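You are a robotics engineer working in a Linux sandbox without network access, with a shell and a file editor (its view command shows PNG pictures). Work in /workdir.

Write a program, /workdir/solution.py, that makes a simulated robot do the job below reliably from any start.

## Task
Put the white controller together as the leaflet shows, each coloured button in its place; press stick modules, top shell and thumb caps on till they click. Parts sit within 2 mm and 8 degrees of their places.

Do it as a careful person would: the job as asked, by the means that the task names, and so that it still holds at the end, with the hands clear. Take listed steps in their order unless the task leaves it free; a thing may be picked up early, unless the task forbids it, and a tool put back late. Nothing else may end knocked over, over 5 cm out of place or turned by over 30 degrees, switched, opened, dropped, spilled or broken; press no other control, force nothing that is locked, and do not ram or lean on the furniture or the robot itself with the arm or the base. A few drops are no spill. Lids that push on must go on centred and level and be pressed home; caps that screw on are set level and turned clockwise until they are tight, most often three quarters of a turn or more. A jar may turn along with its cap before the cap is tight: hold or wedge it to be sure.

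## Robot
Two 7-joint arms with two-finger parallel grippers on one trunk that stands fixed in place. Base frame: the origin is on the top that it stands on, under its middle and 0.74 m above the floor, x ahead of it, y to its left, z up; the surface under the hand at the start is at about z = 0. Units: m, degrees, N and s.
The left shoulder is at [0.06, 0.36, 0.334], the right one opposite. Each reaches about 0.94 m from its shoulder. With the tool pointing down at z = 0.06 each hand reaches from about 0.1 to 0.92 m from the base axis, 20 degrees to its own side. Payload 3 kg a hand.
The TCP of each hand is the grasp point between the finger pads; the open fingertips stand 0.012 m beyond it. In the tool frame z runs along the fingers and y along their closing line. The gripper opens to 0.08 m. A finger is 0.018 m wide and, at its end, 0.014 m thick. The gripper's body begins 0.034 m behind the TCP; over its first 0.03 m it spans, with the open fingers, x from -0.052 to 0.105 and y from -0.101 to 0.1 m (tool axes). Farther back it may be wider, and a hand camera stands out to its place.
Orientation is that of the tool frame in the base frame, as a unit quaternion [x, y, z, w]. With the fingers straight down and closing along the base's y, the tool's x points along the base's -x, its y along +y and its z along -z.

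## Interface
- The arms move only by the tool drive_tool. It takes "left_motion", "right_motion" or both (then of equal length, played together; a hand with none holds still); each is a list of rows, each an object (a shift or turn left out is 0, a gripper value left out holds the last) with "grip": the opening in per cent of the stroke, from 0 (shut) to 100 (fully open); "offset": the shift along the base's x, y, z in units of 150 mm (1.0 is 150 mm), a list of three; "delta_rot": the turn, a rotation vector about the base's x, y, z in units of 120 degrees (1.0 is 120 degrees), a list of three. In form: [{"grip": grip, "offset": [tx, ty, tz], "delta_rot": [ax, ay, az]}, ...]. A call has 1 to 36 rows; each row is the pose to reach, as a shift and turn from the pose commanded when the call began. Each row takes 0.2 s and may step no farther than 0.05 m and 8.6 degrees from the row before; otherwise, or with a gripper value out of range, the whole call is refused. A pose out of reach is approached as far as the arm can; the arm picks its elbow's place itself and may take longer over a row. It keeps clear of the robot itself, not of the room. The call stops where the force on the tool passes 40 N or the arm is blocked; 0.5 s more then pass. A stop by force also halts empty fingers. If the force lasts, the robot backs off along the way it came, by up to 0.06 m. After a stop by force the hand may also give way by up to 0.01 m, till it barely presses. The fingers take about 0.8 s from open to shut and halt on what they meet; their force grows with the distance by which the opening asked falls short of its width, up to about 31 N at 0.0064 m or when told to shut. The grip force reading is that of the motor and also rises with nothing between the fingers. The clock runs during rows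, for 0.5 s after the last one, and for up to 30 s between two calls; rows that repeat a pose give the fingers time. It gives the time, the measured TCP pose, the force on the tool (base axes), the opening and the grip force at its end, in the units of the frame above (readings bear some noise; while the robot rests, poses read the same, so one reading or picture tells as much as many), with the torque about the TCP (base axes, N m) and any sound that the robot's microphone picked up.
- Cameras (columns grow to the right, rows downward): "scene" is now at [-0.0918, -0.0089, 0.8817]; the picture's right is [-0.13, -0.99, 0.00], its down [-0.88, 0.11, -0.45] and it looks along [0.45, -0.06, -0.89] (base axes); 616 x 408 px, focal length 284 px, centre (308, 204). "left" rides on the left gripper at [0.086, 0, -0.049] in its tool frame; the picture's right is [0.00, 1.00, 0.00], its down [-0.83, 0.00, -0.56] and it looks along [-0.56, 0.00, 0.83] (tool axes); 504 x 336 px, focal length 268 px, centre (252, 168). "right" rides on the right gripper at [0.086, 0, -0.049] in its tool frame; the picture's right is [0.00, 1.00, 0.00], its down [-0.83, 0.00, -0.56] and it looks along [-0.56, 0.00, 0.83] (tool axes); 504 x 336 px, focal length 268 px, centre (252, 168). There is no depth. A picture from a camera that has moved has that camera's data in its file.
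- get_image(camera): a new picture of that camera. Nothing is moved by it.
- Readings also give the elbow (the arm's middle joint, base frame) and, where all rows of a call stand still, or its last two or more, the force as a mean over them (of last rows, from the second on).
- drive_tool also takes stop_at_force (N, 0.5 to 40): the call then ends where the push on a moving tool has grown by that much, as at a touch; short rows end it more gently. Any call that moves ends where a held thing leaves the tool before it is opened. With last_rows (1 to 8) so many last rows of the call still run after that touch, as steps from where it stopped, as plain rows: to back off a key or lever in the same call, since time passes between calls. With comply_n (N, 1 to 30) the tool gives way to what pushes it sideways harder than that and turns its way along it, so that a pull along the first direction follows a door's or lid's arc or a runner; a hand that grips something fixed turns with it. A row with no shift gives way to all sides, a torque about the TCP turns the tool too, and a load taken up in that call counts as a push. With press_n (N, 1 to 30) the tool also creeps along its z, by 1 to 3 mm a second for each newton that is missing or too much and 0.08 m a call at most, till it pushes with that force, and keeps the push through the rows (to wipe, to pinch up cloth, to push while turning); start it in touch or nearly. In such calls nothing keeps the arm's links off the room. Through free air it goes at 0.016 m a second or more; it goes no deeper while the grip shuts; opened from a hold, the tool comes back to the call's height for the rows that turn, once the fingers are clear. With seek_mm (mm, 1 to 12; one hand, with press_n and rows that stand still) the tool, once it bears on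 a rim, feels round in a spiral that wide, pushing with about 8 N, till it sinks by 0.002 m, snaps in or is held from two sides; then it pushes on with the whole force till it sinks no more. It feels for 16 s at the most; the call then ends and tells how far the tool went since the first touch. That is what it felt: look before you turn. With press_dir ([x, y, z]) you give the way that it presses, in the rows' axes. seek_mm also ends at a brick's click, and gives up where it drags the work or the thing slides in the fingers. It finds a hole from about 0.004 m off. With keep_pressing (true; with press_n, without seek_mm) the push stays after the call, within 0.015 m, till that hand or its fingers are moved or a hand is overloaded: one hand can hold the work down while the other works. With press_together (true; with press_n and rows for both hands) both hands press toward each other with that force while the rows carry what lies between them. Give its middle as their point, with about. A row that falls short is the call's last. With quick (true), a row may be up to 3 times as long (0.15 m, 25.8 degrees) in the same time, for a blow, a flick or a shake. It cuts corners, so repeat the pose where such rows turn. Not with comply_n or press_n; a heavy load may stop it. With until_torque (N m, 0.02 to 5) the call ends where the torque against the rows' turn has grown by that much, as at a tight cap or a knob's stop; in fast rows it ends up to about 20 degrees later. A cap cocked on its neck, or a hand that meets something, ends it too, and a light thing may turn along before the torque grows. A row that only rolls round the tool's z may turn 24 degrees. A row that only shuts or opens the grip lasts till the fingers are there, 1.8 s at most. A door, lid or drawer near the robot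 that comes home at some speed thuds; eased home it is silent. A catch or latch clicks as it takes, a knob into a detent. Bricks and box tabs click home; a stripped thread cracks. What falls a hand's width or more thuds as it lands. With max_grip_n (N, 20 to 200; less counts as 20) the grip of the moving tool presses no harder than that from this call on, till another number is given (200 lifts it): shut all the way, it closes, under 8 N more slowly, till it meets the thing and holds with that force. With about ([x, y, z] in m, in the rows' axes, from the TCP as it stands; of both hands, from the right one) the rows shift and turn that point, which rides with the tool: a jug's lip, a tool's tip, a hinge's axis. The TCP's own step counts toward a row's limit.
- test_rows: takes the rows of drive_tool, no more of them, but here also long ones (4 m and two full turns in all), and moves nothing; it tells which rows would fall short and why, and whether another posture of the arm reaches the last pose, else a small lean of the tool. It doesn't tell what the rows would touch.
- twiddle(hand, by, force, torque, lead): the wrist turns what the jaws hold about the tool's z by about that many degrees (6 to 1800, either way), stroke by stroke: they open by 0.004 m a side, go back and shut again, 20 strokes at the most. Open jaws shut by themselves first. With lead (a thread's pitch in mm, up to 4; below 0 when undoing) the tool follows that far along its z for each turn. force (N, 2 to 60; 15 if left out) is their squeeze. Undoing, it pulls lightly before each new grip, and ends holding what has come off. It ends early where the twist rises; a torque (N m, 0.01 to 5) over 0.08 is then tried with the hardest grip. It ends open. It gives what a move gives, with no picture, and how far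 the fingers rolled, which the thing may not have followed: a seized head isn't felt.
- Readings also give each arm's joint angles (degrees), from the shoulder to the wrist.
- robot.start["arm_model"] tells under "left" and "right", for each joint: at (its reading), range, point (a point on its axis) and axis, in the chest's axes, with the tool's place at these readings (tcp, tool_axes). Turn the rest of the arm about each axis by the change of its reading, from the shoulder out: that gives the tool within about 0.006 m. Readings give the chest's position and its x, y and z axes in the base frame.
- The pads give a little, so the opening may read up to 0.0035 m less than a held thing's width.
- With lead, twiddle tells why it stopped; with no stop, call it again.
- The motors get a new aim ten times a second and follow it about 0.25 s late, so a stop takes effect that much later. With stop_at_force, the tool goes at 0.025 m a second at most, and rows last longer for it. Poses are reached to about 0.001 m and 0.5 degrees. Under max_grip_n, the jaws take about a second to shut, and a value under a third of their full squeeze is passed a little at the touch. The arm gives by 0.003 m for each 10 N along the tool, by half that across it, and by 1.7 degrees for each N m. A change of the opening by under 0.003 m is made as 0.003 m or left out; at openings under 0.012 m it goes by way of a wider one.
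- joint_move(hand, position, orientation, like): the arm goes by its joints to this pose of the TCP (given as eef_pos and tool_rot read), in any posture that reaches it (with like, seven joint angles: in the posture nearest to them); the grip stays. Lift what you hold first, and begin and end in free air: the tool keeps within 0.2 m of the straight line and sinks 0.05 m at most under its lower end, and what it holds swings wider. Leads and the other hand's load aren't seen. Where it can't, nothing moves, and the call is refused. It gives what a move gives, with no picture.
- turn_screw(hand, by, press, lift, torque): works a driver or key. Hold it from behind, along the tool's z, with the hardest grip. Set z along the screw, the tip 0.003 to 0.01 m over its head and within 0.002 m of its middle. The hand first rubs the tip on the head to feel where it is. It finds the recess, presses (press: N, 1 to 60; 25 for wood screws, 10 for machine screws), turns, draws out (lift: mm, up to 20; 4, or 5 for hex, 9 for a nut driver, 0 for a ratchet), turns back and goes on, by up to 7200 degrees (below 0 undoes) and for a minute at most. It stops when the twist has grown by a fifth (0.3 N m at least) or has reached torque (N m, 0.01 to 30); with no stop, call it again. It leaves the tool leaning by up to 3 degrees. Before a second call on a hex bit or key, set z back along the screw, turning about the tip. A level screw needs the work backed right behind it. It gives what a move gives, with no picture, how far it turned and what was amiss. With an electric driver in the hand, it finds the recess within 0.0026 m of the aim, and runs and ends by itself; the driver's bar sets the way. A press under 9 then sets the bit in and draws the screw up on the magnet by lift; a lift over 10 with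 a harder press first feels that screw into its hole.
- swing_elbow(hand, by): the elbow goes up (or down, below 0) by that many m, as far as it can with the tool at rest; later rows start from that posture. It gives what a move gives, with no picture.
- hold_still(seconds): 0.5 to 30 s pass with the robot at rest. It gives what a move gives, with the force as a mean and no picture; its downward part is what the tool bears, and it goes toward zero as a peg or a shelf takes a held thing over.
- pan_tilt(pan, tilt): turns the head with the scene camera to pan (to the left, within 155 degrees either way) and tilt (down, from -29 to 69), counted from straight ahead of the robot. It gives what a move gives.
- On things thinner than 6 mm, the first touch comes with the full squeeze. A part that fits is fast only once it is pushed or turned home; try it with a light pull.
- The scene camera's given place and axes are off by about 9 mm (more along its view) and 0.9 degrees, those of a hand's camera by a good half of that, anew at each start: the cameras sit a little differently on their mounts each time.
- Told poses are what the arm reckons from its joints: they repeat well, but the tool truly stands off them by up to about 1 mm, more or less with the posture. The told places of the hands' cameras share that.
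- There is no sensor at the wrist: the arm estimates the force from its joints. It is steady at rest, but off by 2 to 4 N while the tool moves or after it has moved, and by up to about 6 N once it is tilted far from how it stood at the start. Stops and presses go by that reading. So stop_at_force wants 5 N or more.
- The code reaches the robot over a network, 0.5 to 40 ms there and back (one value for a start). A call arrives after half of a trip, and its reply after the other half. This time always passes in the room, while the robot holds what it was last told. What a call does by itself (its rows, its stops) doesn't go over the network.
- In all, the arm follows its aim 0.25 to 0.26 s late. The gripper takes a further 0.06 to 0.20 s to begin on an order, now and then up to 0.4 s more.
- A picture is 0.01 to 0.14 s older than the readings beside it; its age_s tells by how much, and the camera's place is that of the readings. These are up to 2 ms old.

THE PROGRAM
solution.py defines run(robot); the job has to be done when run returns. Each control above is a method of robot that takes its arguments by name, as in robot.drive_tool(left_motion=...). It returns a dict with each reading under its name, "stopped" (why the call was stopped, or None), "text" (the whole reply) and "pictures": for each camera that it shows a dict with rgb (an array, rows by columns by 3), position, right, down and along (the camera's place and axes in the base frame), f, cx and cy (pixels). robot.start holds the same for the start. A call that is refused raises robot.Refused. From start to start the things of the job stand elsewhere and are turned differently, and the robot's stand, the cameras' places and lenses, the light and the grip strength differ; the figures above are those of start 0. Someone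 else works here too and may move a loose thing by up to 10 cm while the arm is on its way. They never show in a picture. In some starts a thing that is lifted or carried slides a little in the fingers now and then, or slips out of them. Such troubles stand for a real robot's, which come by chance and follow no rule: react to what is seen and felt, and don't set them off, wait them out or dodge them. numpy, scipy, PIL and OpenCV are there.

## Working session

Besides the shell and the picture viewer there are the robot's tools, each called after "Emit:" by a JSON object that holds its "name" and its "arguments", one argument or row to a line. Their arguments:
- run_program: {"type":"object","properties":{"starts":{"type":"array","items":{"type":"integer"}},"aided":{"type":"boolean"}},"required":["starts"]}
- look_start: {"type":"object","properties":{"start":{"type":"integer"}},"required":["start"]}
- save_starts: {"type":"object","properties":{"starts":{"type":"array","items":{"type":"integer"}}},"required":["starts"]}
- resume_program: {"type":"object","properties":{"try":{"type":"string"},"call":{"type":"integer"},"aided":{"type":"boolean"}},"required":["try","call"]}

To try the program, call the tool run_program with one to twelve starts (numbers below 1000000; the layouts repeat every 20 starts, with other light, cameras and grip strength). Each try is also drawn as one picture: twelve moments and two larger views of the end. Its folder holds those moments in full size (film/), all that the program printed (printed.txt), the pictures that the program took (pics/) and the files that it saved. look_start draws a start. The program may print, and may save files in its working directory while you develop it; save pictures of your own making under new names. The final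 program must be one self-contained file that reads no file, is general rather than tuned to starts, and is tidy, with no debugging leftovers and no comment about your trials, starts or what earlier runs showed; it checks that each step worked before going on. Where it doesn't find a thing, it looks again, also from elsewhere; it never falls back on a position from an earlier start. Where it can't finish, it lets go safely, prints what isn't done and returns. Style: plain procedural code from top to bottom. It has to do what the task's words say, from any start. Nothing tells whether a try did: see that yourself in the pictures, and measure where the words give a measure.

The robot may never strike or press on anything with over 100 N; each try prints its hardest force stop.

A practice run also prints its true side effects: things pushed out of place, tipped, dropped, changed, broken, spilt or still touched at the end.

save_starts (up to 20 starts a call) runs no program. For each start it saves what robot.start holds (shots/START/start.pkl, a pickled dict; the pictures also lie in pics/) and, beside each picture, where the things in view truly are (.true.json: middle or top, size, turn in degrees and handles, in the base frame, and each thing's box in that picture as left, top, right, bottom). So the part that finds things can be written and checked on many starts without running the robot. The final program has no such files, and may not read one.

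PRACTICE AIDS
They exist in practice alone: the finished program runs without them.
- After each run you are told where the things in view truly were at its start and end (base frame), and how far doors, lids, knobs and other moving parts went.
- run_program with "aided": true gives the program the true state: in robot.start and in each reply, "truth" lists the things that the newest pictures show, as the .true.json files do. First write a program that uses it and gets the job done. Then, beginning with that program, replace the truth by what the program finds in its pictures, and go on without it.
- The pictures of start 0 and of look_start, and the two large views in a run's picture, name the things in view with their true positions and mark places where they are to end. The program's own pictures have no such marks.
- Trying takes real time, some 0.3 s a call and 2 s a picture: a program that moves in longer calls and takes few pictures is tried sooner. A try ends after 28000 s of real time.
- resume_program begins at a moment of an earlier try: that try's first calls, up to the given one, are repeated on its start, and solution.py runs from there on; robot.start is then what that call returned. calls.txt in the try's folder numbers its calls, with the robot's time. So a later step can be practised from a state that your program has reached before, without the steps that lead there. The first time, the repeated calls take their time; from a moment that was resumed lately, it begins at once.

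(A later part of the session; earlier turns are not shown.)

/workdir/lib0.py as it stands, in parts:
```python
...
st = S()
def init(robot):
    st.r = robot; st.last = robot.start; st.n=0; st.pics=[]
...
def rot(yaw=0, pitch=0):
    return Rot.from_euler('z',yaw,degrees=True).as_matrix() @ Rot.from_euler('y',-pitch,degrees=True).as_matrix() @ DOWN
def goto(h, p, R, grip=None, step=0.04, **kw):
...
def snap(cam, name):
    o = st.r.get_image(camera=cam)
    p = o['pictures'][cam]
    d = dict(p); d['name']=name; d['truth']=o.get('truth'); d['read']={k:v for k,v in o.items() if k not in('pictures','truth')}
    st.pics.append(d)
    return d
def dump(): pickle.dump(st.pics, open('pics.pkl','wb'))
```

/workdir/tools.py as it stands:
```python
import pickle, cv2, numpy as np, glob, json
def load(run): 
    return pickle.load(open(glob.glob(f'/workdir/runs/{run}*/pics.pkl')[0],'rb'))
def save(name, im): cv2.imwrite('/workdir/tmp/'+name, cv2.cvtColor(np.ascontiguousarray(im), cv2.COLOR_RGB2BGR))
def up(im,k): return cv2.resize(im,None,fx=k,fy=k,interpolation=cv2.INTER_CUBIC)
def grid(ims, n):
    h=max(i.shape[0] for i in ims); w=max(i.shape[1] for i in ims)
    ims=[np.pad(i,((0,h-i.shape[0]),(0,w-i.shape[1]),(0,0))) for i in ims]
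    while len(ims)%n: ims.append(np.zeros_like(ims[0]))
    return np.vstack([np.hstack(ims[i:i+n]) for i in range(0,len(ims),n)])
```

View /workdir/tmp/a.png

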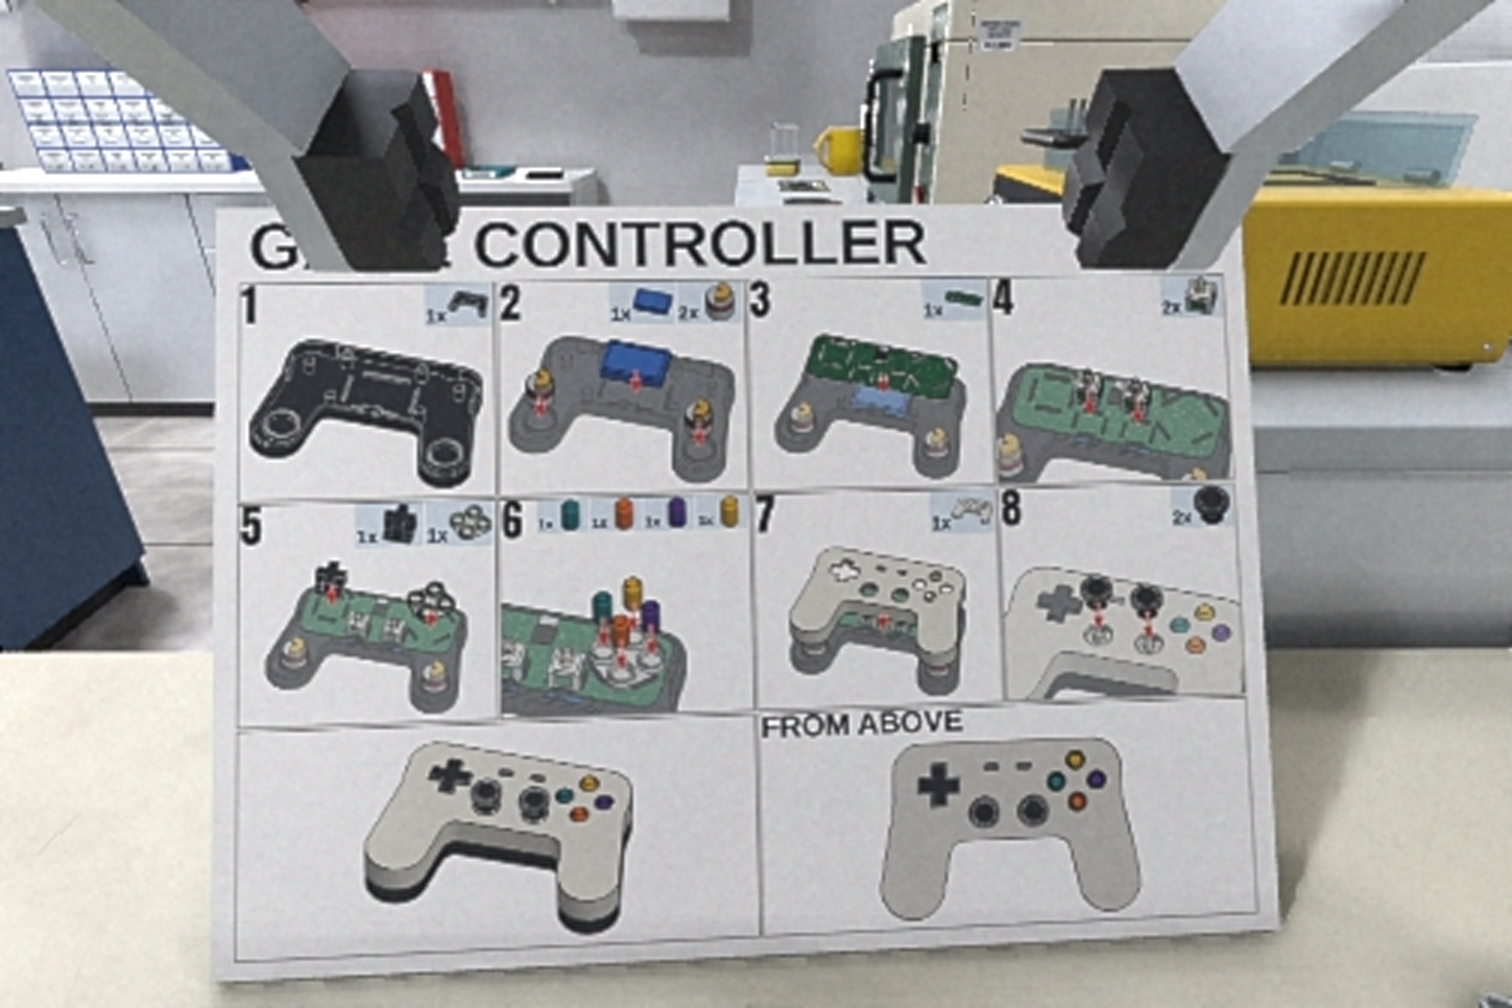

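View /workdir/tmp/b.png

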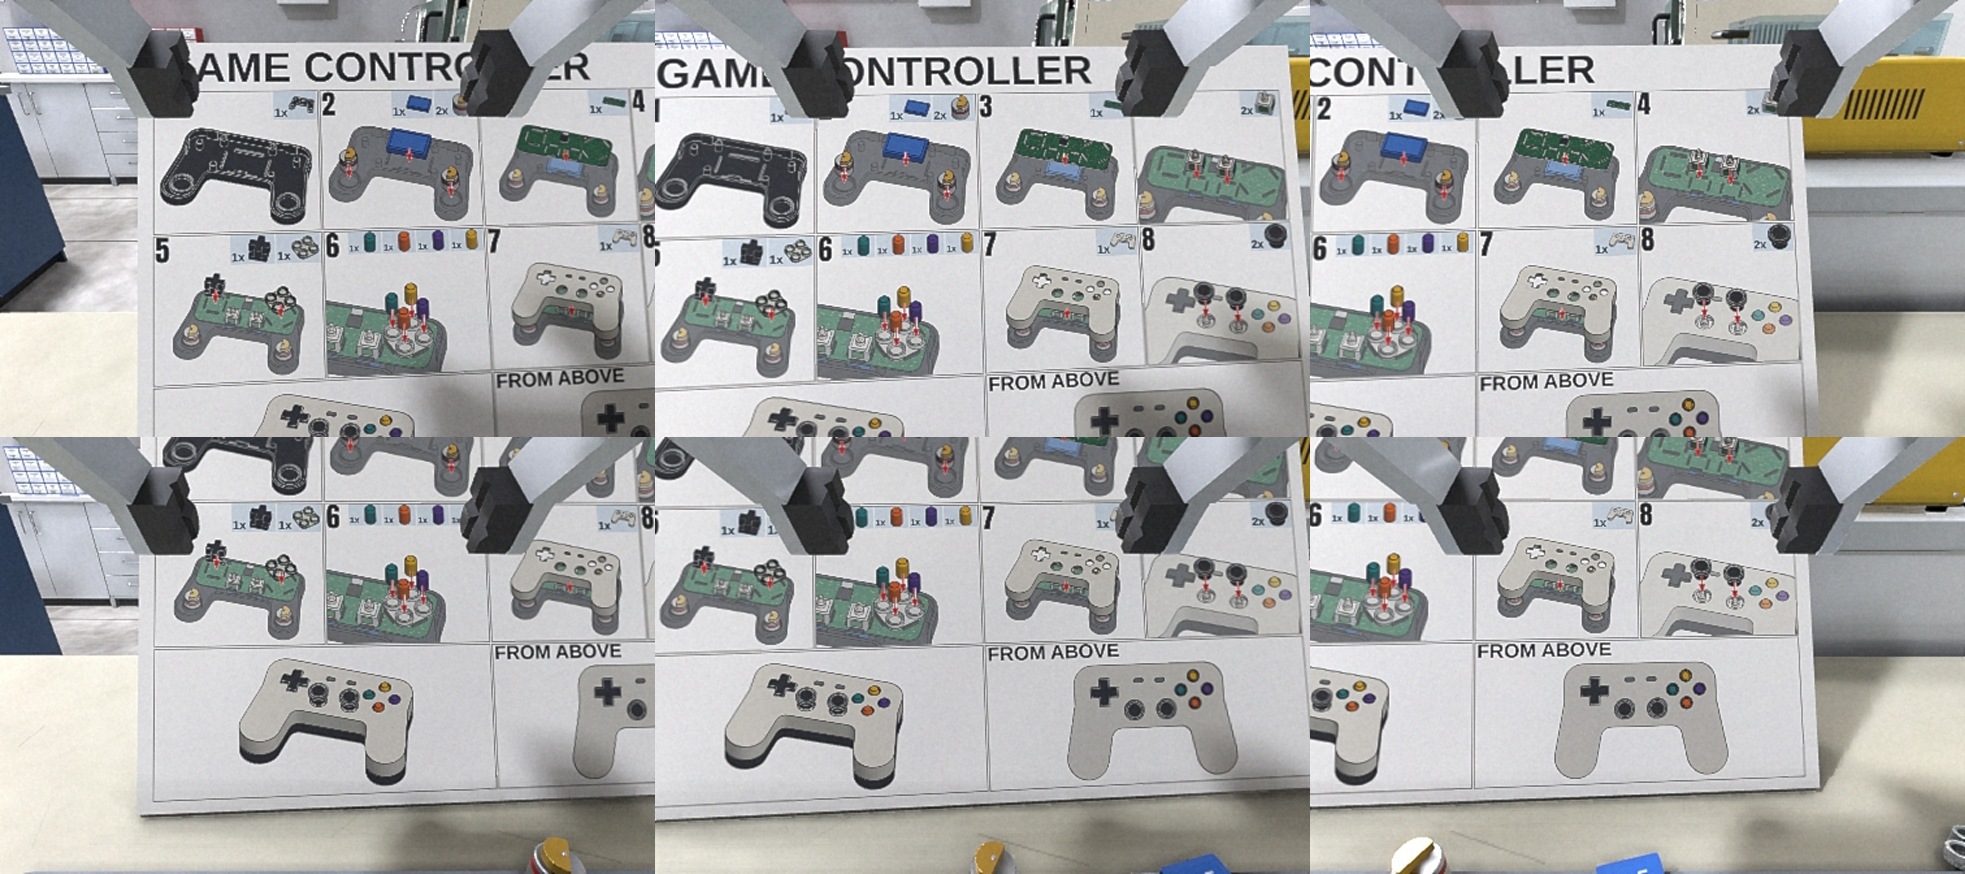

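View /workdir/tmp/c.png

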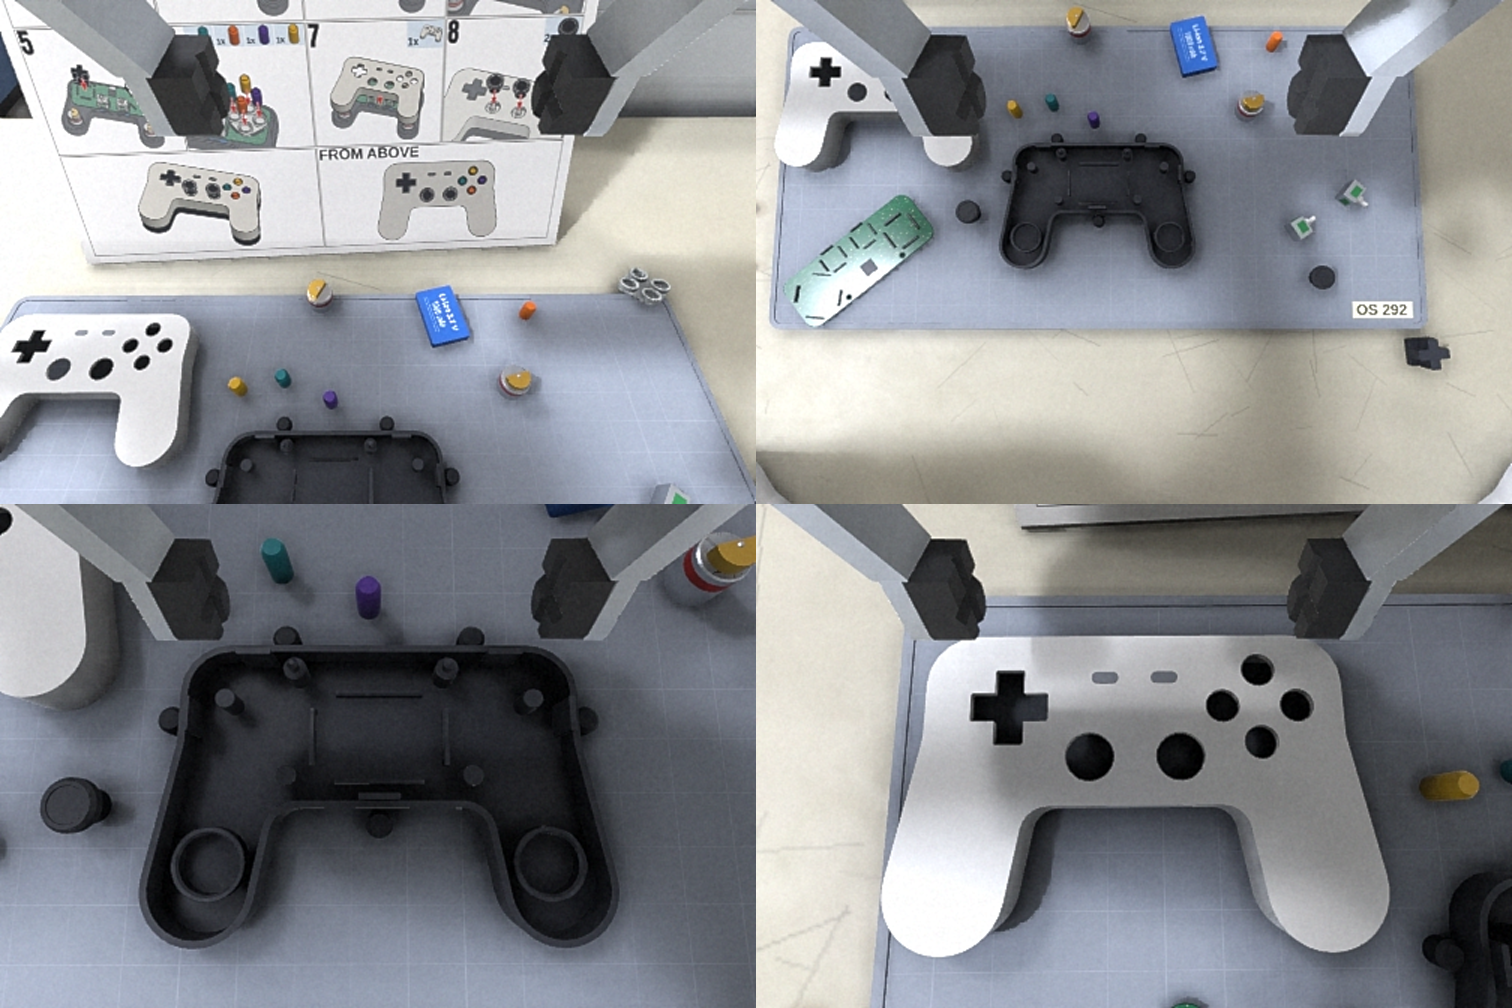

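View /workdir/tmp/d.png

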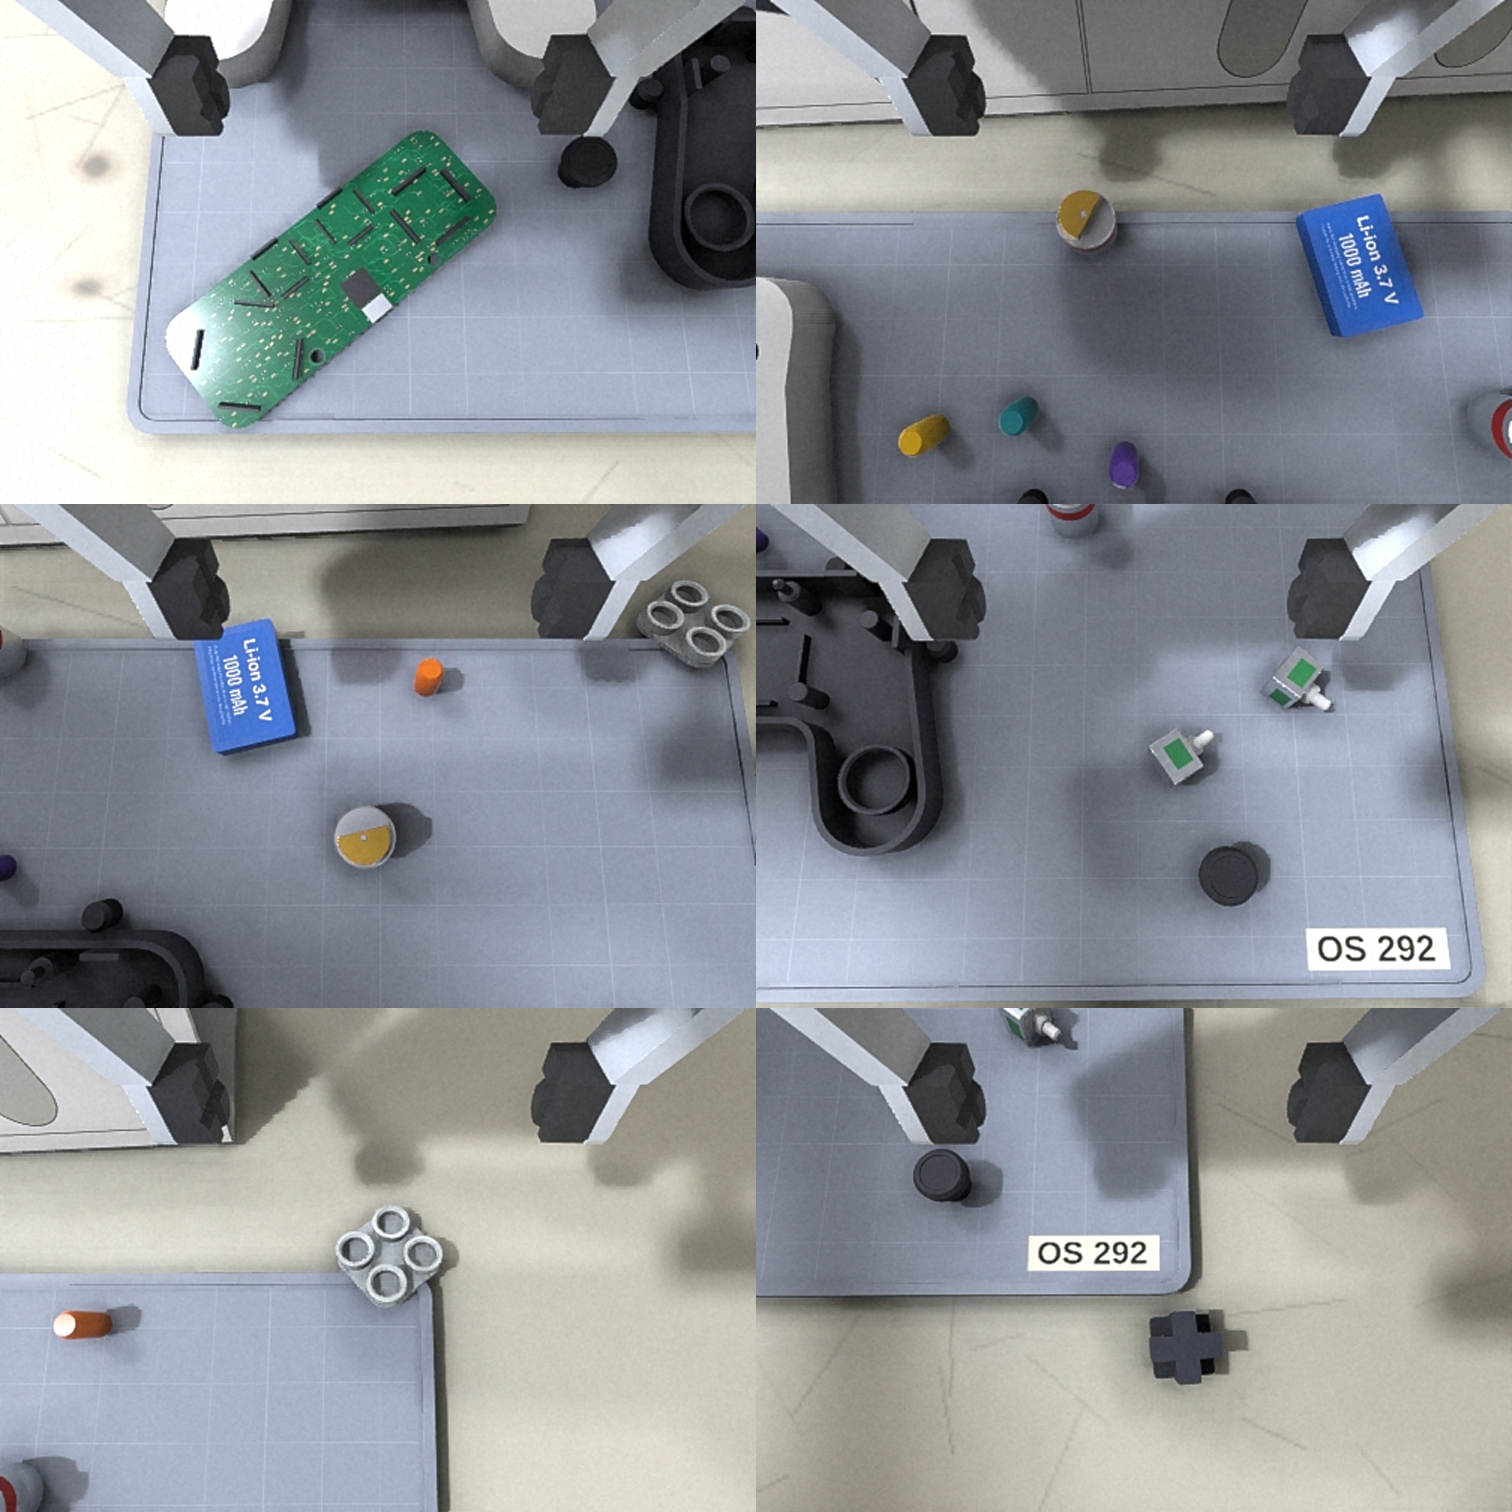

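```bash
cd /workdir; python3 -c "
from tools import *
P=load('003')
for t in P[8]['truth']: print(t)
print(P[8]['read'].keys())
print()
for t in P[9]['truth']: print(t)
"
cat lib0.py > solution.py; cat >> solution.py <<'EOF'
def run(robot):
    init(robot)
    T={t['name']:t for t in robot.start['truth']}
    d=dict(robot.start['pictures']['scene']); d['name']='start'; d['truth']=robot.start['truth']; st.pics.append(d)
    ts=T['top shell']['centre']; 
    c=np.array(T['lower shell']['centre']) if 'lower shell' in T else np.array([0.316 if ts[0]>0.37 else 0.266,0.03,0])
    L=T['controller leaflet']['centre']
    goto('left',[0.35,0.45,0.35],rot())
    goto('right',[0.40,-0.2,0.35],rot())
    snap('scene','sc')
    goto('right',[L[0]-0.15,L[1]-0.09,0.17],rot(0,15)); snap('right','leaf')
    for dy in (0.12,-0.08,-0.28):
        goto('right',[c[0]+0.13,c[1]+dy,0.22],rot(0,-30)); snap('right','ov')
    for dx in (0.0,0.14):
        for dy in (-0.30,-0.15,0,0.17)[::1 if dx==0 else -1]:
            goto('right',[c[0]+dx+0.03,c[1]+dy,0.09],rot(0,-25)); snap('right','ov')
    dump()
EOF
```

```text
{'name': 'rumble motor', 'centre': [0.468, 0.047, 0.019], 'size': [0.02, 0.02, 0.024], 'yaw': 63.0, 'tilt': 0, 'foot_top_z': [0.007, 0.031]}
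{'name': 'rumble motor', 'centre': [0.399, -0.095, 0.019], 'size': [0.02, 0.02, 0.024], 'yaw': -167.0, 'tilt': 0, 'foot_top_z': [0.007, 0.031]}
{'name': 'controller battery', 'centre': [0.454, -0.05, 0.011], 'size': [0.046, 0.03, 0.008], 'yaw': -166.0, 'tilt': 0, 'foot_top_z': [0.007, 0.015]}
{'name': 'controller board', 'centre': [0.272, 0.227, 0.011], 'size': [0.126, 0.046, 0.007], 'yaw': 129.0, 'tilt': 0, 'foot_top_z': [0.007, 0.014]}
{'name': 'button pad', 'centre': [0.482, -0.224, 0.009], 'size': [0.04, 0.04, 0.006], 'yaw': -94.0, 'tilt': 16, 'foot_top_z': [-0.001, 0.018]}
{'name': 'yellow button', 'centre': [0.397, 0.1, 0.016], 'size': [0.01, 0.01, 0.017], 'yaw': -143.0, 'tilt': 0, 'foot_top_z': [0.007, 0.024]}
{'name': 'purple button', 'centre': [0.388, 0.034, 0.016], 'size': [0.01, 0.01, 0.017], 'yaw': 165.0, 'tilt': 0, 'foot_top_z': [0.007, 0.024]}
{'name': 'orange button', 'centre': [0.456, -0.118, 0.016], 'size': [0.01, 0.01, 0.017], 'yaw': -125.0, 'tilt': 0, 'foot_top_z': [0.007, 0.024]}
{'name': 'teal button', 'centre': [0.403, 0.069, 0.016], 'size': [0.01, 0.01, 0.017], 'yaw': -32.0, 'tilt': 0, 'foot_top_z': [0.007, 0.024]}
{'name': 'direction pad', 'centre': [0.196, -0.236, 0.009], 'size': [0.024, 0.024, 0.018], 'yaw': -86.0, 'tilt': 0, 'foot_top_z': [0.0, 0.019]}
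{'name': 'stick module', 'centre': [0.323, -0.181, 0.015], 'size': [0.016, 0.016, 0.022], 'yaw': -135.0, 'tilt': 90, 'foot_top_z': [0.007, 0.023]}
{'name': 'stick module', 'centre': [0.3, -0.138, 0.015], 'size': [0.016, 0.016, 0.022], 'yaw': -66.0, 'tilt': 90, 'foot_top_z': [0.007, 0.023]}
{'name': 'top shell', 'centre': [0.398, 0.21, 0.016], 'size': [0.158, 0.103, 0.019], 'yaw': -90.0, 'tilt': 0, 'foot_top_z': [0.007, 0.026]}
{'name': 'thumb cap', 'centre': [0.31, 0.135, 0.014], 'size': [0.019, 0.019, 0.014], 'yaw': 81.0, 'tilt': 0, 'foot_top_z': [0.007, 0.021]}
{'name': 'thumb cap', 'centre': [0.257, -0.15, 0.014], 'size': [0.019, 0.019, 0.014], 'yaw': -90.0, 'tilt': 0, 'foot_top_z': [0.007, 0.021]}
{'name': 'lower shell', 'centre': [0.316, 0.03, 0.017], 'size': [0.158, 0.103, 0.02], 'yaw': -90.0, 'tilt': 0, 'foot_top_z': [0.007, 0.027]}
dict_keys(['stopped', 'text', 'taken'])

{'name': 'rumble motor', 'centre': [0.468, 0.047, 0.019], 'size': [0.02, 0.02, 0.024], 'yaw': 63.0, 'tilt': 0, 'foot_top_z': [0.007, 0.031]}
{'name': 'rumble motor', 'centre': [0.399, -0.095, 0.019], 'size': [0.02, 0.02, 0.024], 'yaw': -167.0, 'tilt': 0, 'foot_top_z': [0.007, 0.031]}
{'name': 'controller battery', 'centre': [0.454, -0.05, 0.011], 'size': [0.046, 0.03, 0.008], 'yaw': -166.0, 'tilt': 0, 'foot_top_z': [0.007, 0.015]}
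{'name': 'controller board', 'centre': [0.272, 0.227, 0.011], 'size': [0.126, 0.046, 0.007], 'yaw': 129.0, 'tilt': 0, 'foot_top_z': [0.007, 0.014]}
{'name': 'button pad', 'centre': [0.482, -0.224, 0.009], 'size': [0.04, 0.04, 0.006], 'yaw': -94.0, 'tilt': 16, 'foot_top_z': [-0.001, 0.018]}
{'name': 'purple button', 'centre': [0.388, 0.034, 0.016], 'size': [0.01, 0.01, 0.017], 'yaw': 165.0, 'tilt': 0, 'foot_top_z': [0.007, 0.024]}
{'name': 'teal button', 'centre': [0.403, 0.069, 0.016], 'size': [0.01, 0.01, 0.017], 'yaw': -32.0, 'tilt': 0, 'foot_top_z': [0.007, 0.024]}
{'name': 'direction pad', 'centre': [0.196, -0.236, 0.009], 'size': [0.024, 0.024, 0.018], 'yaw': -86.0, 'tilt': 0, 'foot_top_z': [0.0, 0.019]}
{'name': 'stick module', 'centre': [0.3, -0.138, 0.015], 'size': [0.016, 0.016, 0.022], 'yaw': -66.0, 'tilt': 90, 'foot_top_z': [0.007, 0.023]}
{'name': 'top shell', 'centre': [0.398, 0.21, 0.016], 'size': [0.158, 0.103, 0.019], 'yaw': -90.0, 'tilt': 0, 'foot_top_z': [0.007, 0.026]}
{'name': 'thumb cap', 'centre': [0.31, 0.135, 0.014], 'size': [0.019, 0.019, 0.014], 'yaw': 81.0, 'tilt': 0, 'foot_top_z': [0.007, 0.021]}
{'name': 'work tray', 'centre': [0.345, 0.03, 0.008], 'size': [0.54, 0.26, 0.015], 'yaw': -90.0, 'tilt': 0, 'foot_top_z': [0.0, 0.015]}
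{'name': 'lower shell', 'centre': [0.316, 0.03, 0.017], 'size': [0.158, 0.103, 0.02], 'yaw': -90.0, 'tilt': 0, 'foot_top_z': [0.007, 0.027]}
{'name': 'controller leaflet', 'centre': [0.614, 0.052, 0.133], 'size': [0.42, 0.193, 0.265], 'yaw': -87.0, 'tilt': 0, 'foot_top_z': [0.0, 0.265]}
```

Emit:
{"name": "run_program", "arguments": {
  "starts": [0,1,2,3,4,5,6,7,8,9],
  "aided": true
}}

```text
start 0: the program ran to its end; ended at 23 s after 27 calls; force stops 0; side effects: none; picture: runs/004_start0/film.png
truly, at the start (base frame, m): rumble motor middle [0.468, 0.047, 0.019], turned 63.0 degrees; rumble motor middle [0.399, -0.095, 0.019], turned -167.0 degrees; controller battery middle [0.454, -0.05, 0.011], turned -166.0 degrees; controller board middle [0.272, 0.227, 0.011], turned 129.0 degrees; button pad middle [0.482, -0.224, 0.009], turned -94.0 degrees; direction pad middle [0.196, -0.236, 0.009], turned -86.0 degrees; stick module middle [0.3, -0.138, 0.015], turned -66.0 degrees; top shell middle [0.398, 0.21, 0.016], turned -90.0 degrees; controller leaflet middle [0.614, 0.052, 0.133], turned -87.0 degrees; seal tester power switch middle [0.855, -0.156, 0.198], turned to -12.0 degrees (shut -12.0, open 12.0); seal tester test button middle [0.9, -0.157, 0.198], slid to -0.0 (shut 0.0, open 0.003); work tray middle [0.345, 0.03, 0.008], turned -90.0 degrees; lower shell middle [0.316, 0.03, 0.017], turned -90.0 degrees; phone middle [0.95, 0.0, 0.145], turned 87.0 degrees; seal tester middle [0.95, -0.296, 0.197], turned -180.0 degrees
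truly, at the end (base frame, m): rumble motor middle [0.468, 0.047, 0.019], turned 63.0 degrees; rumble motor middle [0.399, -0.095, 0.019], turned -167.0 degrees; controller battery middle [0.454, -0.05, 0.011], turned -166.0 degrees; controller board middle [0.272, 0.227, 0.011], turned 129.0 degrees; button pad middle [0.482, -0.224, 0.009], turned -94.0 degrees; orange button middle [0.456, -0.118, 0.016], turned -125.0 degrees; direction pad middle [0.196, -0.236, 0.009], turned -86.0 degrees; stick module middle [0.3, -0.138, 0.015], turned -66.0 degrees; top shell middle [0.398, 0.21, 0.016], turned -90.0 degrees; work tray middle [0.345, 0.03, 0.008], turned -90.0 degrees; controller leaflet middle [0.614, 0.052, 0.133], turned -87.0 degrees; lower shell middle [0.316, 0.03, 0.017], turned -90.0 degrees
truly, parts that move: seal tester power switch turns from -12 (shut) to 12 (open) degrees: -12 at the start, -12 to -12 on the way, -12 at the end; seal tester test button slides from 0 (shut) to 3 (open) mm: -0 at the start, -0 to -0 on the way, -0 at the end

start 1: the program ran to its end; ended at 25 s after 27 calls; force stops 0; side effects: none; picture: runs/004_start1/film.png
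truly, at the start (base frame, m): controller battery middle [0.469, -0.274, 0.011], turned 41.0 degrees; controller board middle [0.273, 0.11, 0.011], turned -90.0 degrees; button pad middle [0.277, -0.406, 0.003], turned -101.0 degrees; direction pad middle [0.348, -0.424, 0.009], turned -78.0 degrees; top shell middle [0.397, 0.11, 0.016], turned -90.0 degrees; controller leaflet middle [0.613, -0.098, 0.133], turned -90.0 degrees; work tray middle [0.345, -0.07, 0.008], turned -90.0 degrees; lower shell middle [0.316, -0.07, 0.017], turned -90.0 degrees; seal tester lid middle [0.95, -0.391, 0.282], turned to -0.0 degrees (shut 0.0, open 100.0); seal tester middle [0.95, -0.396, 0.197], turned -180.0 degrees
truly, at the end (base frame, m): rumble motor middle [0.411, -0.209, 0.019], turned -135.0 degrees; controller battery middle [0.469, -0.274, 0.011], turned 41.0 degrees; controller board middle [0.273, 0.11, 0.011], turned -90.0 degrees; button pad middle [0.277, -0.406, 0.003], turned -101.0 degrees; direction pad middle [0.348, -0.424, 0.009], turned -78.0 degrees; top shell middle [0.397, 0.11, 0.016], turned -90.0 degrees; controller leaflet middle [0.613, -0.098, 0.133], turned -90.0 degrees; work tray middle [0.345, -0.07, 0.008], turned -90.0 degrees; lower shell middle [0.316, -0.07, 0.017], turned -90.0 degrees
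truly, parts that move: seal tester lid turns from 0 (shut) to 100 (open) degrees: -0 at the start, -0 to -0 on the way, -0 at the end

start 2: the program ran to its end; ended at 26 s after 27 calls; force stops 0; side effects: none; picture: runs/004_start2/film.png
truly, at the start (base frame, m): rumble motor middle [0.45, -0.109, 0.019], turned -173.0 degrees; rumble motor middle [0.44, -0.036, 0.019], turned -70.0 degrees; controller battery middle [0.373, -0.112, 0.011], turned -90.0 degrees; controller board middle [0.273, 0.21, 0.011], turned -90.0 degrees; button pad middle [0.487, -0.226, 0.007], turned 36.0 degrees; yellow button middle [0.453, 0.049, 0.016], turned -23.0 degrees; orange button middle [0.487, 0.105, 0.009], turned 52.0 degrees; teal button middle [0.483, -0.092, 0.009], turned 76.0 degrees; direction pad middle [0.417, -0.295, 0.009], turned 23.0 degrees; stick module middle [0.313, -0.1, 0.018], turned -90.0 degrees; stick module middle [0.313, -0.15, 0.018], turned -90.0 degrees; top shell middle [0.398, 0.21, 0.016], turned -90.0 degrees; thumb cap middle [0.257, -0.1, 0.014], turned -90.0 degrees; thumb cap middle [0.257, -0.15, 0.014], turned -90.0 degrees; controller leaflet middle [0.609, 0.046, 0.133], turned -90.0 degrees; phone middle [0.95, 0.0, 0.145], turned 87.0 degrees
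truly, at the end (base frame, m): rumble motor middle [0.45, -0.109, 0.019], turned -173.0 degrees; rumble motor middle [0.44, -0.036, 0.019], turned -70.0 degrees; controller battery middle [0.373, -0.112, 0.011], turned -90.0 degrees; controller board middle [0.273, 0.21, 0.011], turned -90.0 degrees; button pad middle [0.487, -0.226, 0.007], turned 36.0 degrees; direction pad middle [0.417, -0.295, 0.009], turned 23.0 degrees; stick module middle [0.313, -0.1, 0.018], turned -90.0 degrees; stick module middle [0.313, -0.15, 0.018], turned -90.0 degrees; top shell middle [0.398, 0.21, 0.016], turned -90.0 degrees; thumb cap middle [0.257, -0.1, 0.014], turned -90.0 degrees; thumb cap middle [0.257, -0.15, 0.014], turned -90.0 degrees; controller leaflet middle [0.609, 0.046, 0.133], turned -90.0 degrees; work tray middle [0.345, 0.03, 0.008], turned -90.0 degrees; lower shell middle [0.316, 0.03, 0.017], turned -90.0 degrees

start 3: the program ran to its end; ended at 23 s after 27 calls; force stops 0; side effects: none; picture: runs/004_start3/film.png
truly, at the start (base frame, m): rumble motor middle [0.454, 0.008, 0.019], turned -156.0 degrees; rumble motor middle [0.401, 0.06, 0.019], turned 18.0 degrees; controller battery middle [0.39, -0.149, 0.011], turned 25.0 degrees; controller board middle [0.295, 0.221, 0.011], turned -78.0 degrees; button pad middle [0.281, -0.248, 0.008], turned -35.0 degrees; teal button middle [0.463, 0.084, 0.016], turned 140.0 degrees; direction pad middle [0.457, -0.272, 0.009], turned 82.0 degrees; top shell middle [0.397, 0.21, 0.016], turned -90.0 degrees; controller leaflet middle [0.599, 0.066, 0.133], turned -92.0 degrees; seal tester power switch middle [0.855, -0.155, 0.198], turned to -12.0 degrees (shut -12.0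, open 12.0); work tray middle [0.345, 0.03, 0.008], turned -90.0 degrees; lower shell middle [0.316, 0.03, 0.017], turned -90.0 degrees; seal tester lid middle [0.95, -0.291, 0.282], turned to -0.0 degrees (shut 0.0, open 100.0)
truly, at the end (base frame, m): rumble motor middle [0.454, 0.008, 0.019], turned -156.0 degrees; rumble motor middle [0.401, 0.06, 0.019], turned 18.0 degrees; controller battery middle [0.39, -0.149, 0.011], turned 25.0 degrees; controller board middle [0.295, 0.221, 0.011], turned -78.0 degrees; button pad middle [0.281, -0.248, 0.008], turned -35.0 degrees; teal button middle [0.463, 0.084, 0.016], turned 140.0 degrees; direction pad middle [0.457, -0.272, 0.009], turned 82.0 degrees; top shell middle [0.397, 0.21, 0.016], turned -90.0 degrees; work tray middle [0.345, 0.03, 0.008], turned -90.0 degrees; lower shell middle [0.316, 0.03, 0.017], turned -90.0 degrees; controller leaflet middle [0.599, 0.066, 0.133], turned -92.0 degrees
truly, parts that move: seal tester power switch turns from -12 (shut) to 12 (open) degrees: -12 at the start, -12 to -12 on the way, -12 at the end; seal tester lid turns from 0 (shut) to 100 (open) degrees: -0 at the start, -0 to -0 on the way, -0 at the end

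start 4: the program ran to its end; ended at 24 s after 27 calls; force stops 0; side effects: none; picture: runs/004_start4/film.png
truly, at the start (base frame, m): rumble motor middle [0.499, -0.018, 0.01], turned -98.0 degrees; rumble motor middle [0.439, -0.007, 0.019], turned -163.0 degrees; controller battery middle [0.393, -0.096, 0.011], turned -36.0 degrees; controller board middle [0.259, 0.149, 0.011], turned -3.0 degrees; button pad middle [0.362, -0.225, 0.01], turned 28.0 degrees; direction pad middle [0.485, -0.192, 0.013], turned 178.0 degrees; top shell middle [0.398, 0.21, 0.016], turned -90.0 degrees; controller leaflet middle [0.608, 0.016, 0.133], turned -90.0 degrees; seal tester power switch middle [0.855, -0.156, 0.198], turned to -12.0 degrees (shut -12.0, open 12.0); seal tester lid middle [0.95, -0.291, 0.282], turned to -0.0 degrees (shut 0.0, open 100.0); seal tester middle [0.95, -0.296, 0.197], turned -180.0 degrees; work tray middle [0.345, 0.03, 0.008], turned -90.0 degrees; lower shell middle [0.316, 0.03, 0.017], turned -90.0 degrees
truly, at the end (base frame, m): rumble motor middle [0.499, -0.018, 0.01], turned -98.0 degrees; rumble motor middle [0.439, -0.007, 0.019], turned -163.0 degrees; controller battery middle [0.393, -0.096, 0.011], turned -36.0 degrees; controller board middle [0.259, 0.149, 0.011], turned -3.0 degrees; button pad middle [0.362, -0.225, 0.01], turned 28.0 degrees; direction pad middle [0.485, -0.192, 0.013], turned 178.0 degrees; top shell middle [0.398, 0.21, 0.016], turned -90.0 degrees; controller leaflet middle [0.608, 0.016, 0.133], turned -90.0 degrees; work tray middle [0.345, 0.03, 0.008], turned -90.0 degrees; lower shell middle [0.316, 0.03, 0.017], turned -90.0 degrees
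truly, parts that move: seal tester power switch turns from -12 (shut) to 12 (open) degrees: -12 at the start, -12 to -12 on the way, -12 at the end; seal tester lid turns from 0 (shut) to 100 (open) degrees: -0 at the start, -0 to -0 on the way, -0 at the end

start 5: the program ran to its end; ended at 22 s after 27 calls; force stops 0; side effects: none; picture: runs/004_start5/film.png
truly, at the start (base frame, m): rumble motor middle [0.488, -0.027, 0.012], turned -112.0 degrees; rumble motor middle [0.473, 0.055, 0.019], turned -139.0 degrees; controller battery middle [0.373, -0.112, 0.011], turned -90.0 degrees; controller board middle [0.273, 0.21, 0.011], turned -90.0 degrees; button pad middle [0.279, -0.212, 0.01], turned 123.0 degrees; purple button middle [0.437, 0.007, 0.016], turned -88.0 degrees; orange button middle [0.457, -0.123, 0.016], turned -78.0 degrees; direction pad middle [0.3, -0.321, 0.009], turned -3.0 degrees; top shell middle [0.398, 0.21, 0.016], turned -90.0 degrees; controller leaflet middle [0.618, 0.034, 0.133], turned -89.0 degrees; work tray middle [0.345, 0.03, 0.008], turned -90.0 degrees; lower shell middle [0.316, 0.03, 0.017], turned -90.0 degrees; seal tester lid middle [0.95, -0.291, 0.282], turned to -0.0 degrees (shut 0.0, open 100.0)
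truly, at the end (base frame, m): rumble motor middle [0.488, -0.027, 0.012], turned -112.0 degrees; rumble motor middle [0.473, 0.055, 0.019], turned -139.0 degrees; controller battery middle [0.373, -0.112, 0.011], turned -90.0 degrees; controller board middle [0.273, 0.21, 0.011], turned -90.0 degrees; button pad middle [0.279, -0.212, 0.01], turned 123.0 degrees; purple button middle [0.437, 0.007, 0.016], turned -88.0 degrees; orange button middle [0.457, -0.123, 0.016], turned -78.0 degrees; direction pad middle [0.3, -0.321, 0.009], turned -3.0 degrees; top shell middle [0.398, 0.21, 0.016], turned -90.0 degrees; controller leaflet middle [0.618, 0.034, 0.133], turned -89.0 degrees; work tray middle [0.345, 0.03, 0.008], turned -90.0 degrees; lower shell middle [0.316, 0.03, 0.017], turned -90.0 degrees
truly, parts that move: seal tester lid turns from 0 (shut) to 100 (open) degrees: -0 at the start, -0 to -0 on the way, -0 at the end

start 6: the program ran to its end; ended at 23 s after 27 calls; force stops 0; side effects: none; picture: runs/004_start6/film.png
truly, at the start (base frame, m): rumble motor middle [0.504, -0.017, 0.01], turned -94.0 degrees; controller battery middle [0.373, -0.112, 0.011], turned -90.0 degrees; controller board middle [0.273, 0.21, 0.011], turned -90.0 degrees; button pad middle [0.222, -0.289, 0.003], turned -150.0 degrees; yellow button middle [0.489, 0.229, 0.009], turned -21.0 degrees; direction pad middle [0.163, -0.251, 0.009], turned 176.0 degrees; top shell middle [0.398, 0.21, 0.016], turned -90.0 degrees; controller leaflet middle [0.616, -0.014, 0.133], turned -91.0 degrees; work tray middle [0.345, 0.03, 0.008], turned -90.0 degrees; lower shell middle [0.316, 0.03, 0.017], turned -90.0 degrees; seal tester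 lid middle [0.95, -0.291, 0.282], turned to -0.0 degrees (shut 0.0, open 100.0); phone middle [0.95, 0.0, 0.145], turned 87.0 degrees; seal tester middle [0.95, -0.296, 0.197], turned -180.0 degrees
truly, at the end (base frame, m): controller battery middle [0.373, -0.112, 0.011], turned -90.0 degrees; controller board middle [0.273, 0.21, 0.011], turned -90.0 degrees; button pad middle [0.222, -0.289, 0.003], turned -150.0 degrees; yellow button middle [0.489, 0.229, 0.009], turned -21.0 degrees; orange button middle [0.379, -0.158, 0.016], turned 93.0 degrees; teal button middle [0.464, -0.126, 0.016], turned -141.0 degrees; direction pad middle [0.163, -0.251, 0.009], turned 176.0 degrees; top shell middle [0.398, 0.21, 0.016], turned -90.0 degrees; controller leaflet middle [0.616, -0.014, 0.133], turned -91.0 degrees; work tray middle [0.345, 0.03, 0.008], turned -90.0 degrees; lower shell middle [0.316, 0.03, 0.017], turned -90.0 degrees
truly, parts that move: seal tester lid turns from 0 (shut) to 100 (open) degrees: -0 at the start, -0 to -0 on the way, -0 at the end

start 7: the program ran to its end; ended at 23 s after 27 calls; force stops 0; side effects: none; picture: runs/004_start7/film.png
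truly, at the start (base frame, m): rumble motor middle [0.486, -0.135, 0.012], turned 176.0 degrees; controller battery middle [0.373, -0.112, 0.011], turned -90.0 degrees; controller board middle [0.267, 0.191, 0.011], turned 52.0 degrees; button pad middle [0.399, -0.208, 0.01], turned -157.0 degrees; orange button middle [0.486, -0.049, 0.009], turned 24.0 degrees; direction pad middle [0.308, -0.251, 0.013], turned 114.0 degrees; top shell middle [0.398, 0.21, 0.016], turned -90.0 degrees; controller leaflet middle [0.615, -0.006, 0.133], turned -88.0 degrees; work tray middle [0.345, 0.03, 0.008], turned -90.0 degrees; lower shell middle [0.316, 0.03, 0.017], turned -90.0 degrees; seal tester lid middle [0.95, -0.291, 0.282], turned to -0.0 degrees (shut 0.0, open 100.0); seal tester middle [0.95, -0.296, 0.197], turned -180.0 degrees
truly, at the end (base frame, m): rumble motor middle [0.435, -0.156, 0.019], turned -4.0 degrees; rumble motor middle [0.486, -0.135, 0.012], turned 176.0 degrees; controller battery middle [0.373, -0.112, 0.011], turned -90.0 degrees; controller board middle [0.267, 0.191, 0.011], turned 52.0 degrees; button pad middle [0.399, -0.208, 0.01], turned -157.0 degrees; orange button middle [0.486, -0.049, 0.009], turned 24.0 degrees; direction pad middle [0.308, -0.251, 0.013], turned 114.0 degrees; top shell middle [0.398, 0.21, 0.016], turned -90.0 degrees; controller leaflet middle [0.615, -0.006, 0.133], turned -88.0 degrees; work tray middle [0.345, 0.03, 0.008], turned -90.0 degrees; lower shell middle [0.316, 0.03, 0.017], turned -90.0 degrees
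truly, parts that move: seal tester lid turns from 0 (shut) to 100 (open) degrees: -0 at the start, -0 to -0 on the way, -0 at the end

start 8: the program ran to its end; ended at 26 s after 27 calls; force stops 0; side effects: none; picture: runs/004_start8/film.png
truly, at the start (base frame, m): rumble motor middle [0.417, -0.154, 0.019], turned 96.0 degrees; rumble motor middle [0.395, 0.05, 0.019], turned 126.0 degrees; controller battery middle [0.474, -0.162, 0.011], turned 50.0 degrees; controller board middle [0.273, 0.21, 0.011], turned -90.0 degrees; button pad middle [0.247, -0.239, 0.01], turned -133.0 degrees; direction pad middle [0.499, -0.258, 0.009], turned -27.0 degrees; stick module middle [0.305, -0.087, 0.015], turned -176.0 degrees; stick module middle [0.313, -0.15, 0.018], turned -90.0 degrees; top shell middle [0.407, 0.238, 0.016], turned 85.0 degrees; thumb cap middle [0.257, -0.15, 0.014], turned -90.0 degrees; controller leaflet middle [0.621, 0.056, 0.133], turned -89.0 degrees; work tray middle [0.345, 0.03, 0.008], turned -90.0 degrees; lower shell middle [0.316, 0.03, 0.017], turned -90.0 degrees; seal tester lid middle [0.95, -0.291, 0.282], turned to -0.0 degrees (shut 0.0, open 100.0); seal tester middle [0.95, -0.296, 0.197], turned -180.0 degrees
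truly, at the end (base frame, m): rumble motor middle [0.417, -0.154, 0.019], turned 96.0 degrees; rumble motor middle [0.395, 0.05, 0.019], turned 126.0 degrees; controller battery middle [0.474, -0.162, 0.011], turned 50.0 degrees; controller board middle [0.273, 0.21, 0.011], turned -90.0 degrees; button pad middle [0.247, -0.239, 0.01], turned -133.0 degrees; direction pad middle [0.499, -0.258, 0.009], turned -27.0 degrees; stick module middle [0.305, -0.087, 0.015], turned -176.0 degrees; stick module middle [0.313, -0.15, 0.018], turned -90.0 degrees; top shell middle [0.407, 0.238, 0.016], turned 85.0 degrees; thumb cap middle [0.257, -0.15, 0.014], turned -90.0 degrees; work tray middle [0.345, 0.03, 0.008], turned -90.0 degrees; controller leaflet middle [0.621, 0.056, 0.133], turned -89.0 degrees; lower shell middle [0.316, 0.03, 0.017], turned -90.0 degrees
truly, parts that move: seal tester lid turns from 0 (shut) to 100 (open) degrees: -0 at the start, -0 to -0 on the way, -0 at the end

start 9: the program ran to its end; ended at 21 s after 27 calls; force stops 0; side effects: none; picture: runs/004_start9/film.png
truly, at the start (base frame, m): rumble motor middle [0.411, 0.103, 0.019], turned -50.0 degrees; controller battery middle [0.373, -0.112, 0.011], turned -90.0 degrees; controller board middle [0.273, 0.21, 0.011], turned -90.0 degrees; button pad middle [0.264, -0.331, 0.003], turned 14.0 degrees; purple button middle [0.489, -0.034, 0.009], turned -122.0 degrees; orange button middle [0.483, -0.162, 0.009], turned -105.0 degrees; direction pad middle [0.385, -0.213, 0.016], turned -20.0 degrees; top shell middle [0.405, 0.213, 0.016], turned 12.0 degrees; controller leaflet middle [0.61, 0.03, 0.133], turned -90.0 degrees; work tray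 middle [0.345, 0.03, 0.008], turned -90.0 degrees; lower shell middle [0.316, 0.03, 0.017], turned -90.0 degrees; seal tester lid middle [0.95, -0.291, 0.282], turned to -0.0 degrees (shut 0.0, open 100.0); seal tester middle [0.95, -0.296, 0.197], turned -180.0 degrees; phone middle [0.95, 0.0, 0.145], turned 87.0 degrees
truly, at the end (base frame, m): rumble motor middle [0.411, 0.103, 0.019], turned -50.0 degrees; rumble motor middle [0.454, -0.123, 0.019], turned 92.0 degrees; controller battery middle [0.373, -0.112, 0.011], turned -90.0 degrees; controller board middle [0.273, 0.21, 0.011], turned -90.0 degrees; button pad middle [0.264, -0.331, 0.003], turned 14.0 degrees; orange button middle [0.483, -0.162, 0.009], turned -105.0 degrees; direction pad middle [0.385, -0.213, 0.016], turned -20.0 degrees; top shell middle [0.405, 0.213, 0.016], turned 12.0 degrees; controller leaflet middle [0.61, 0.03, 0.133], turned -90.0 degrees; work tray middle [0.345, 0.03, 0.008], turned -90.0 degrees; lower shell middle [0.316, 0.03, 0.017], turned -90.0 degrees
truly, parts that move: seal tester lid turns from 0 (shut) to 100 (open) degrees: -0 at the start, -0 to -0 on the way, -0 at the end
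```

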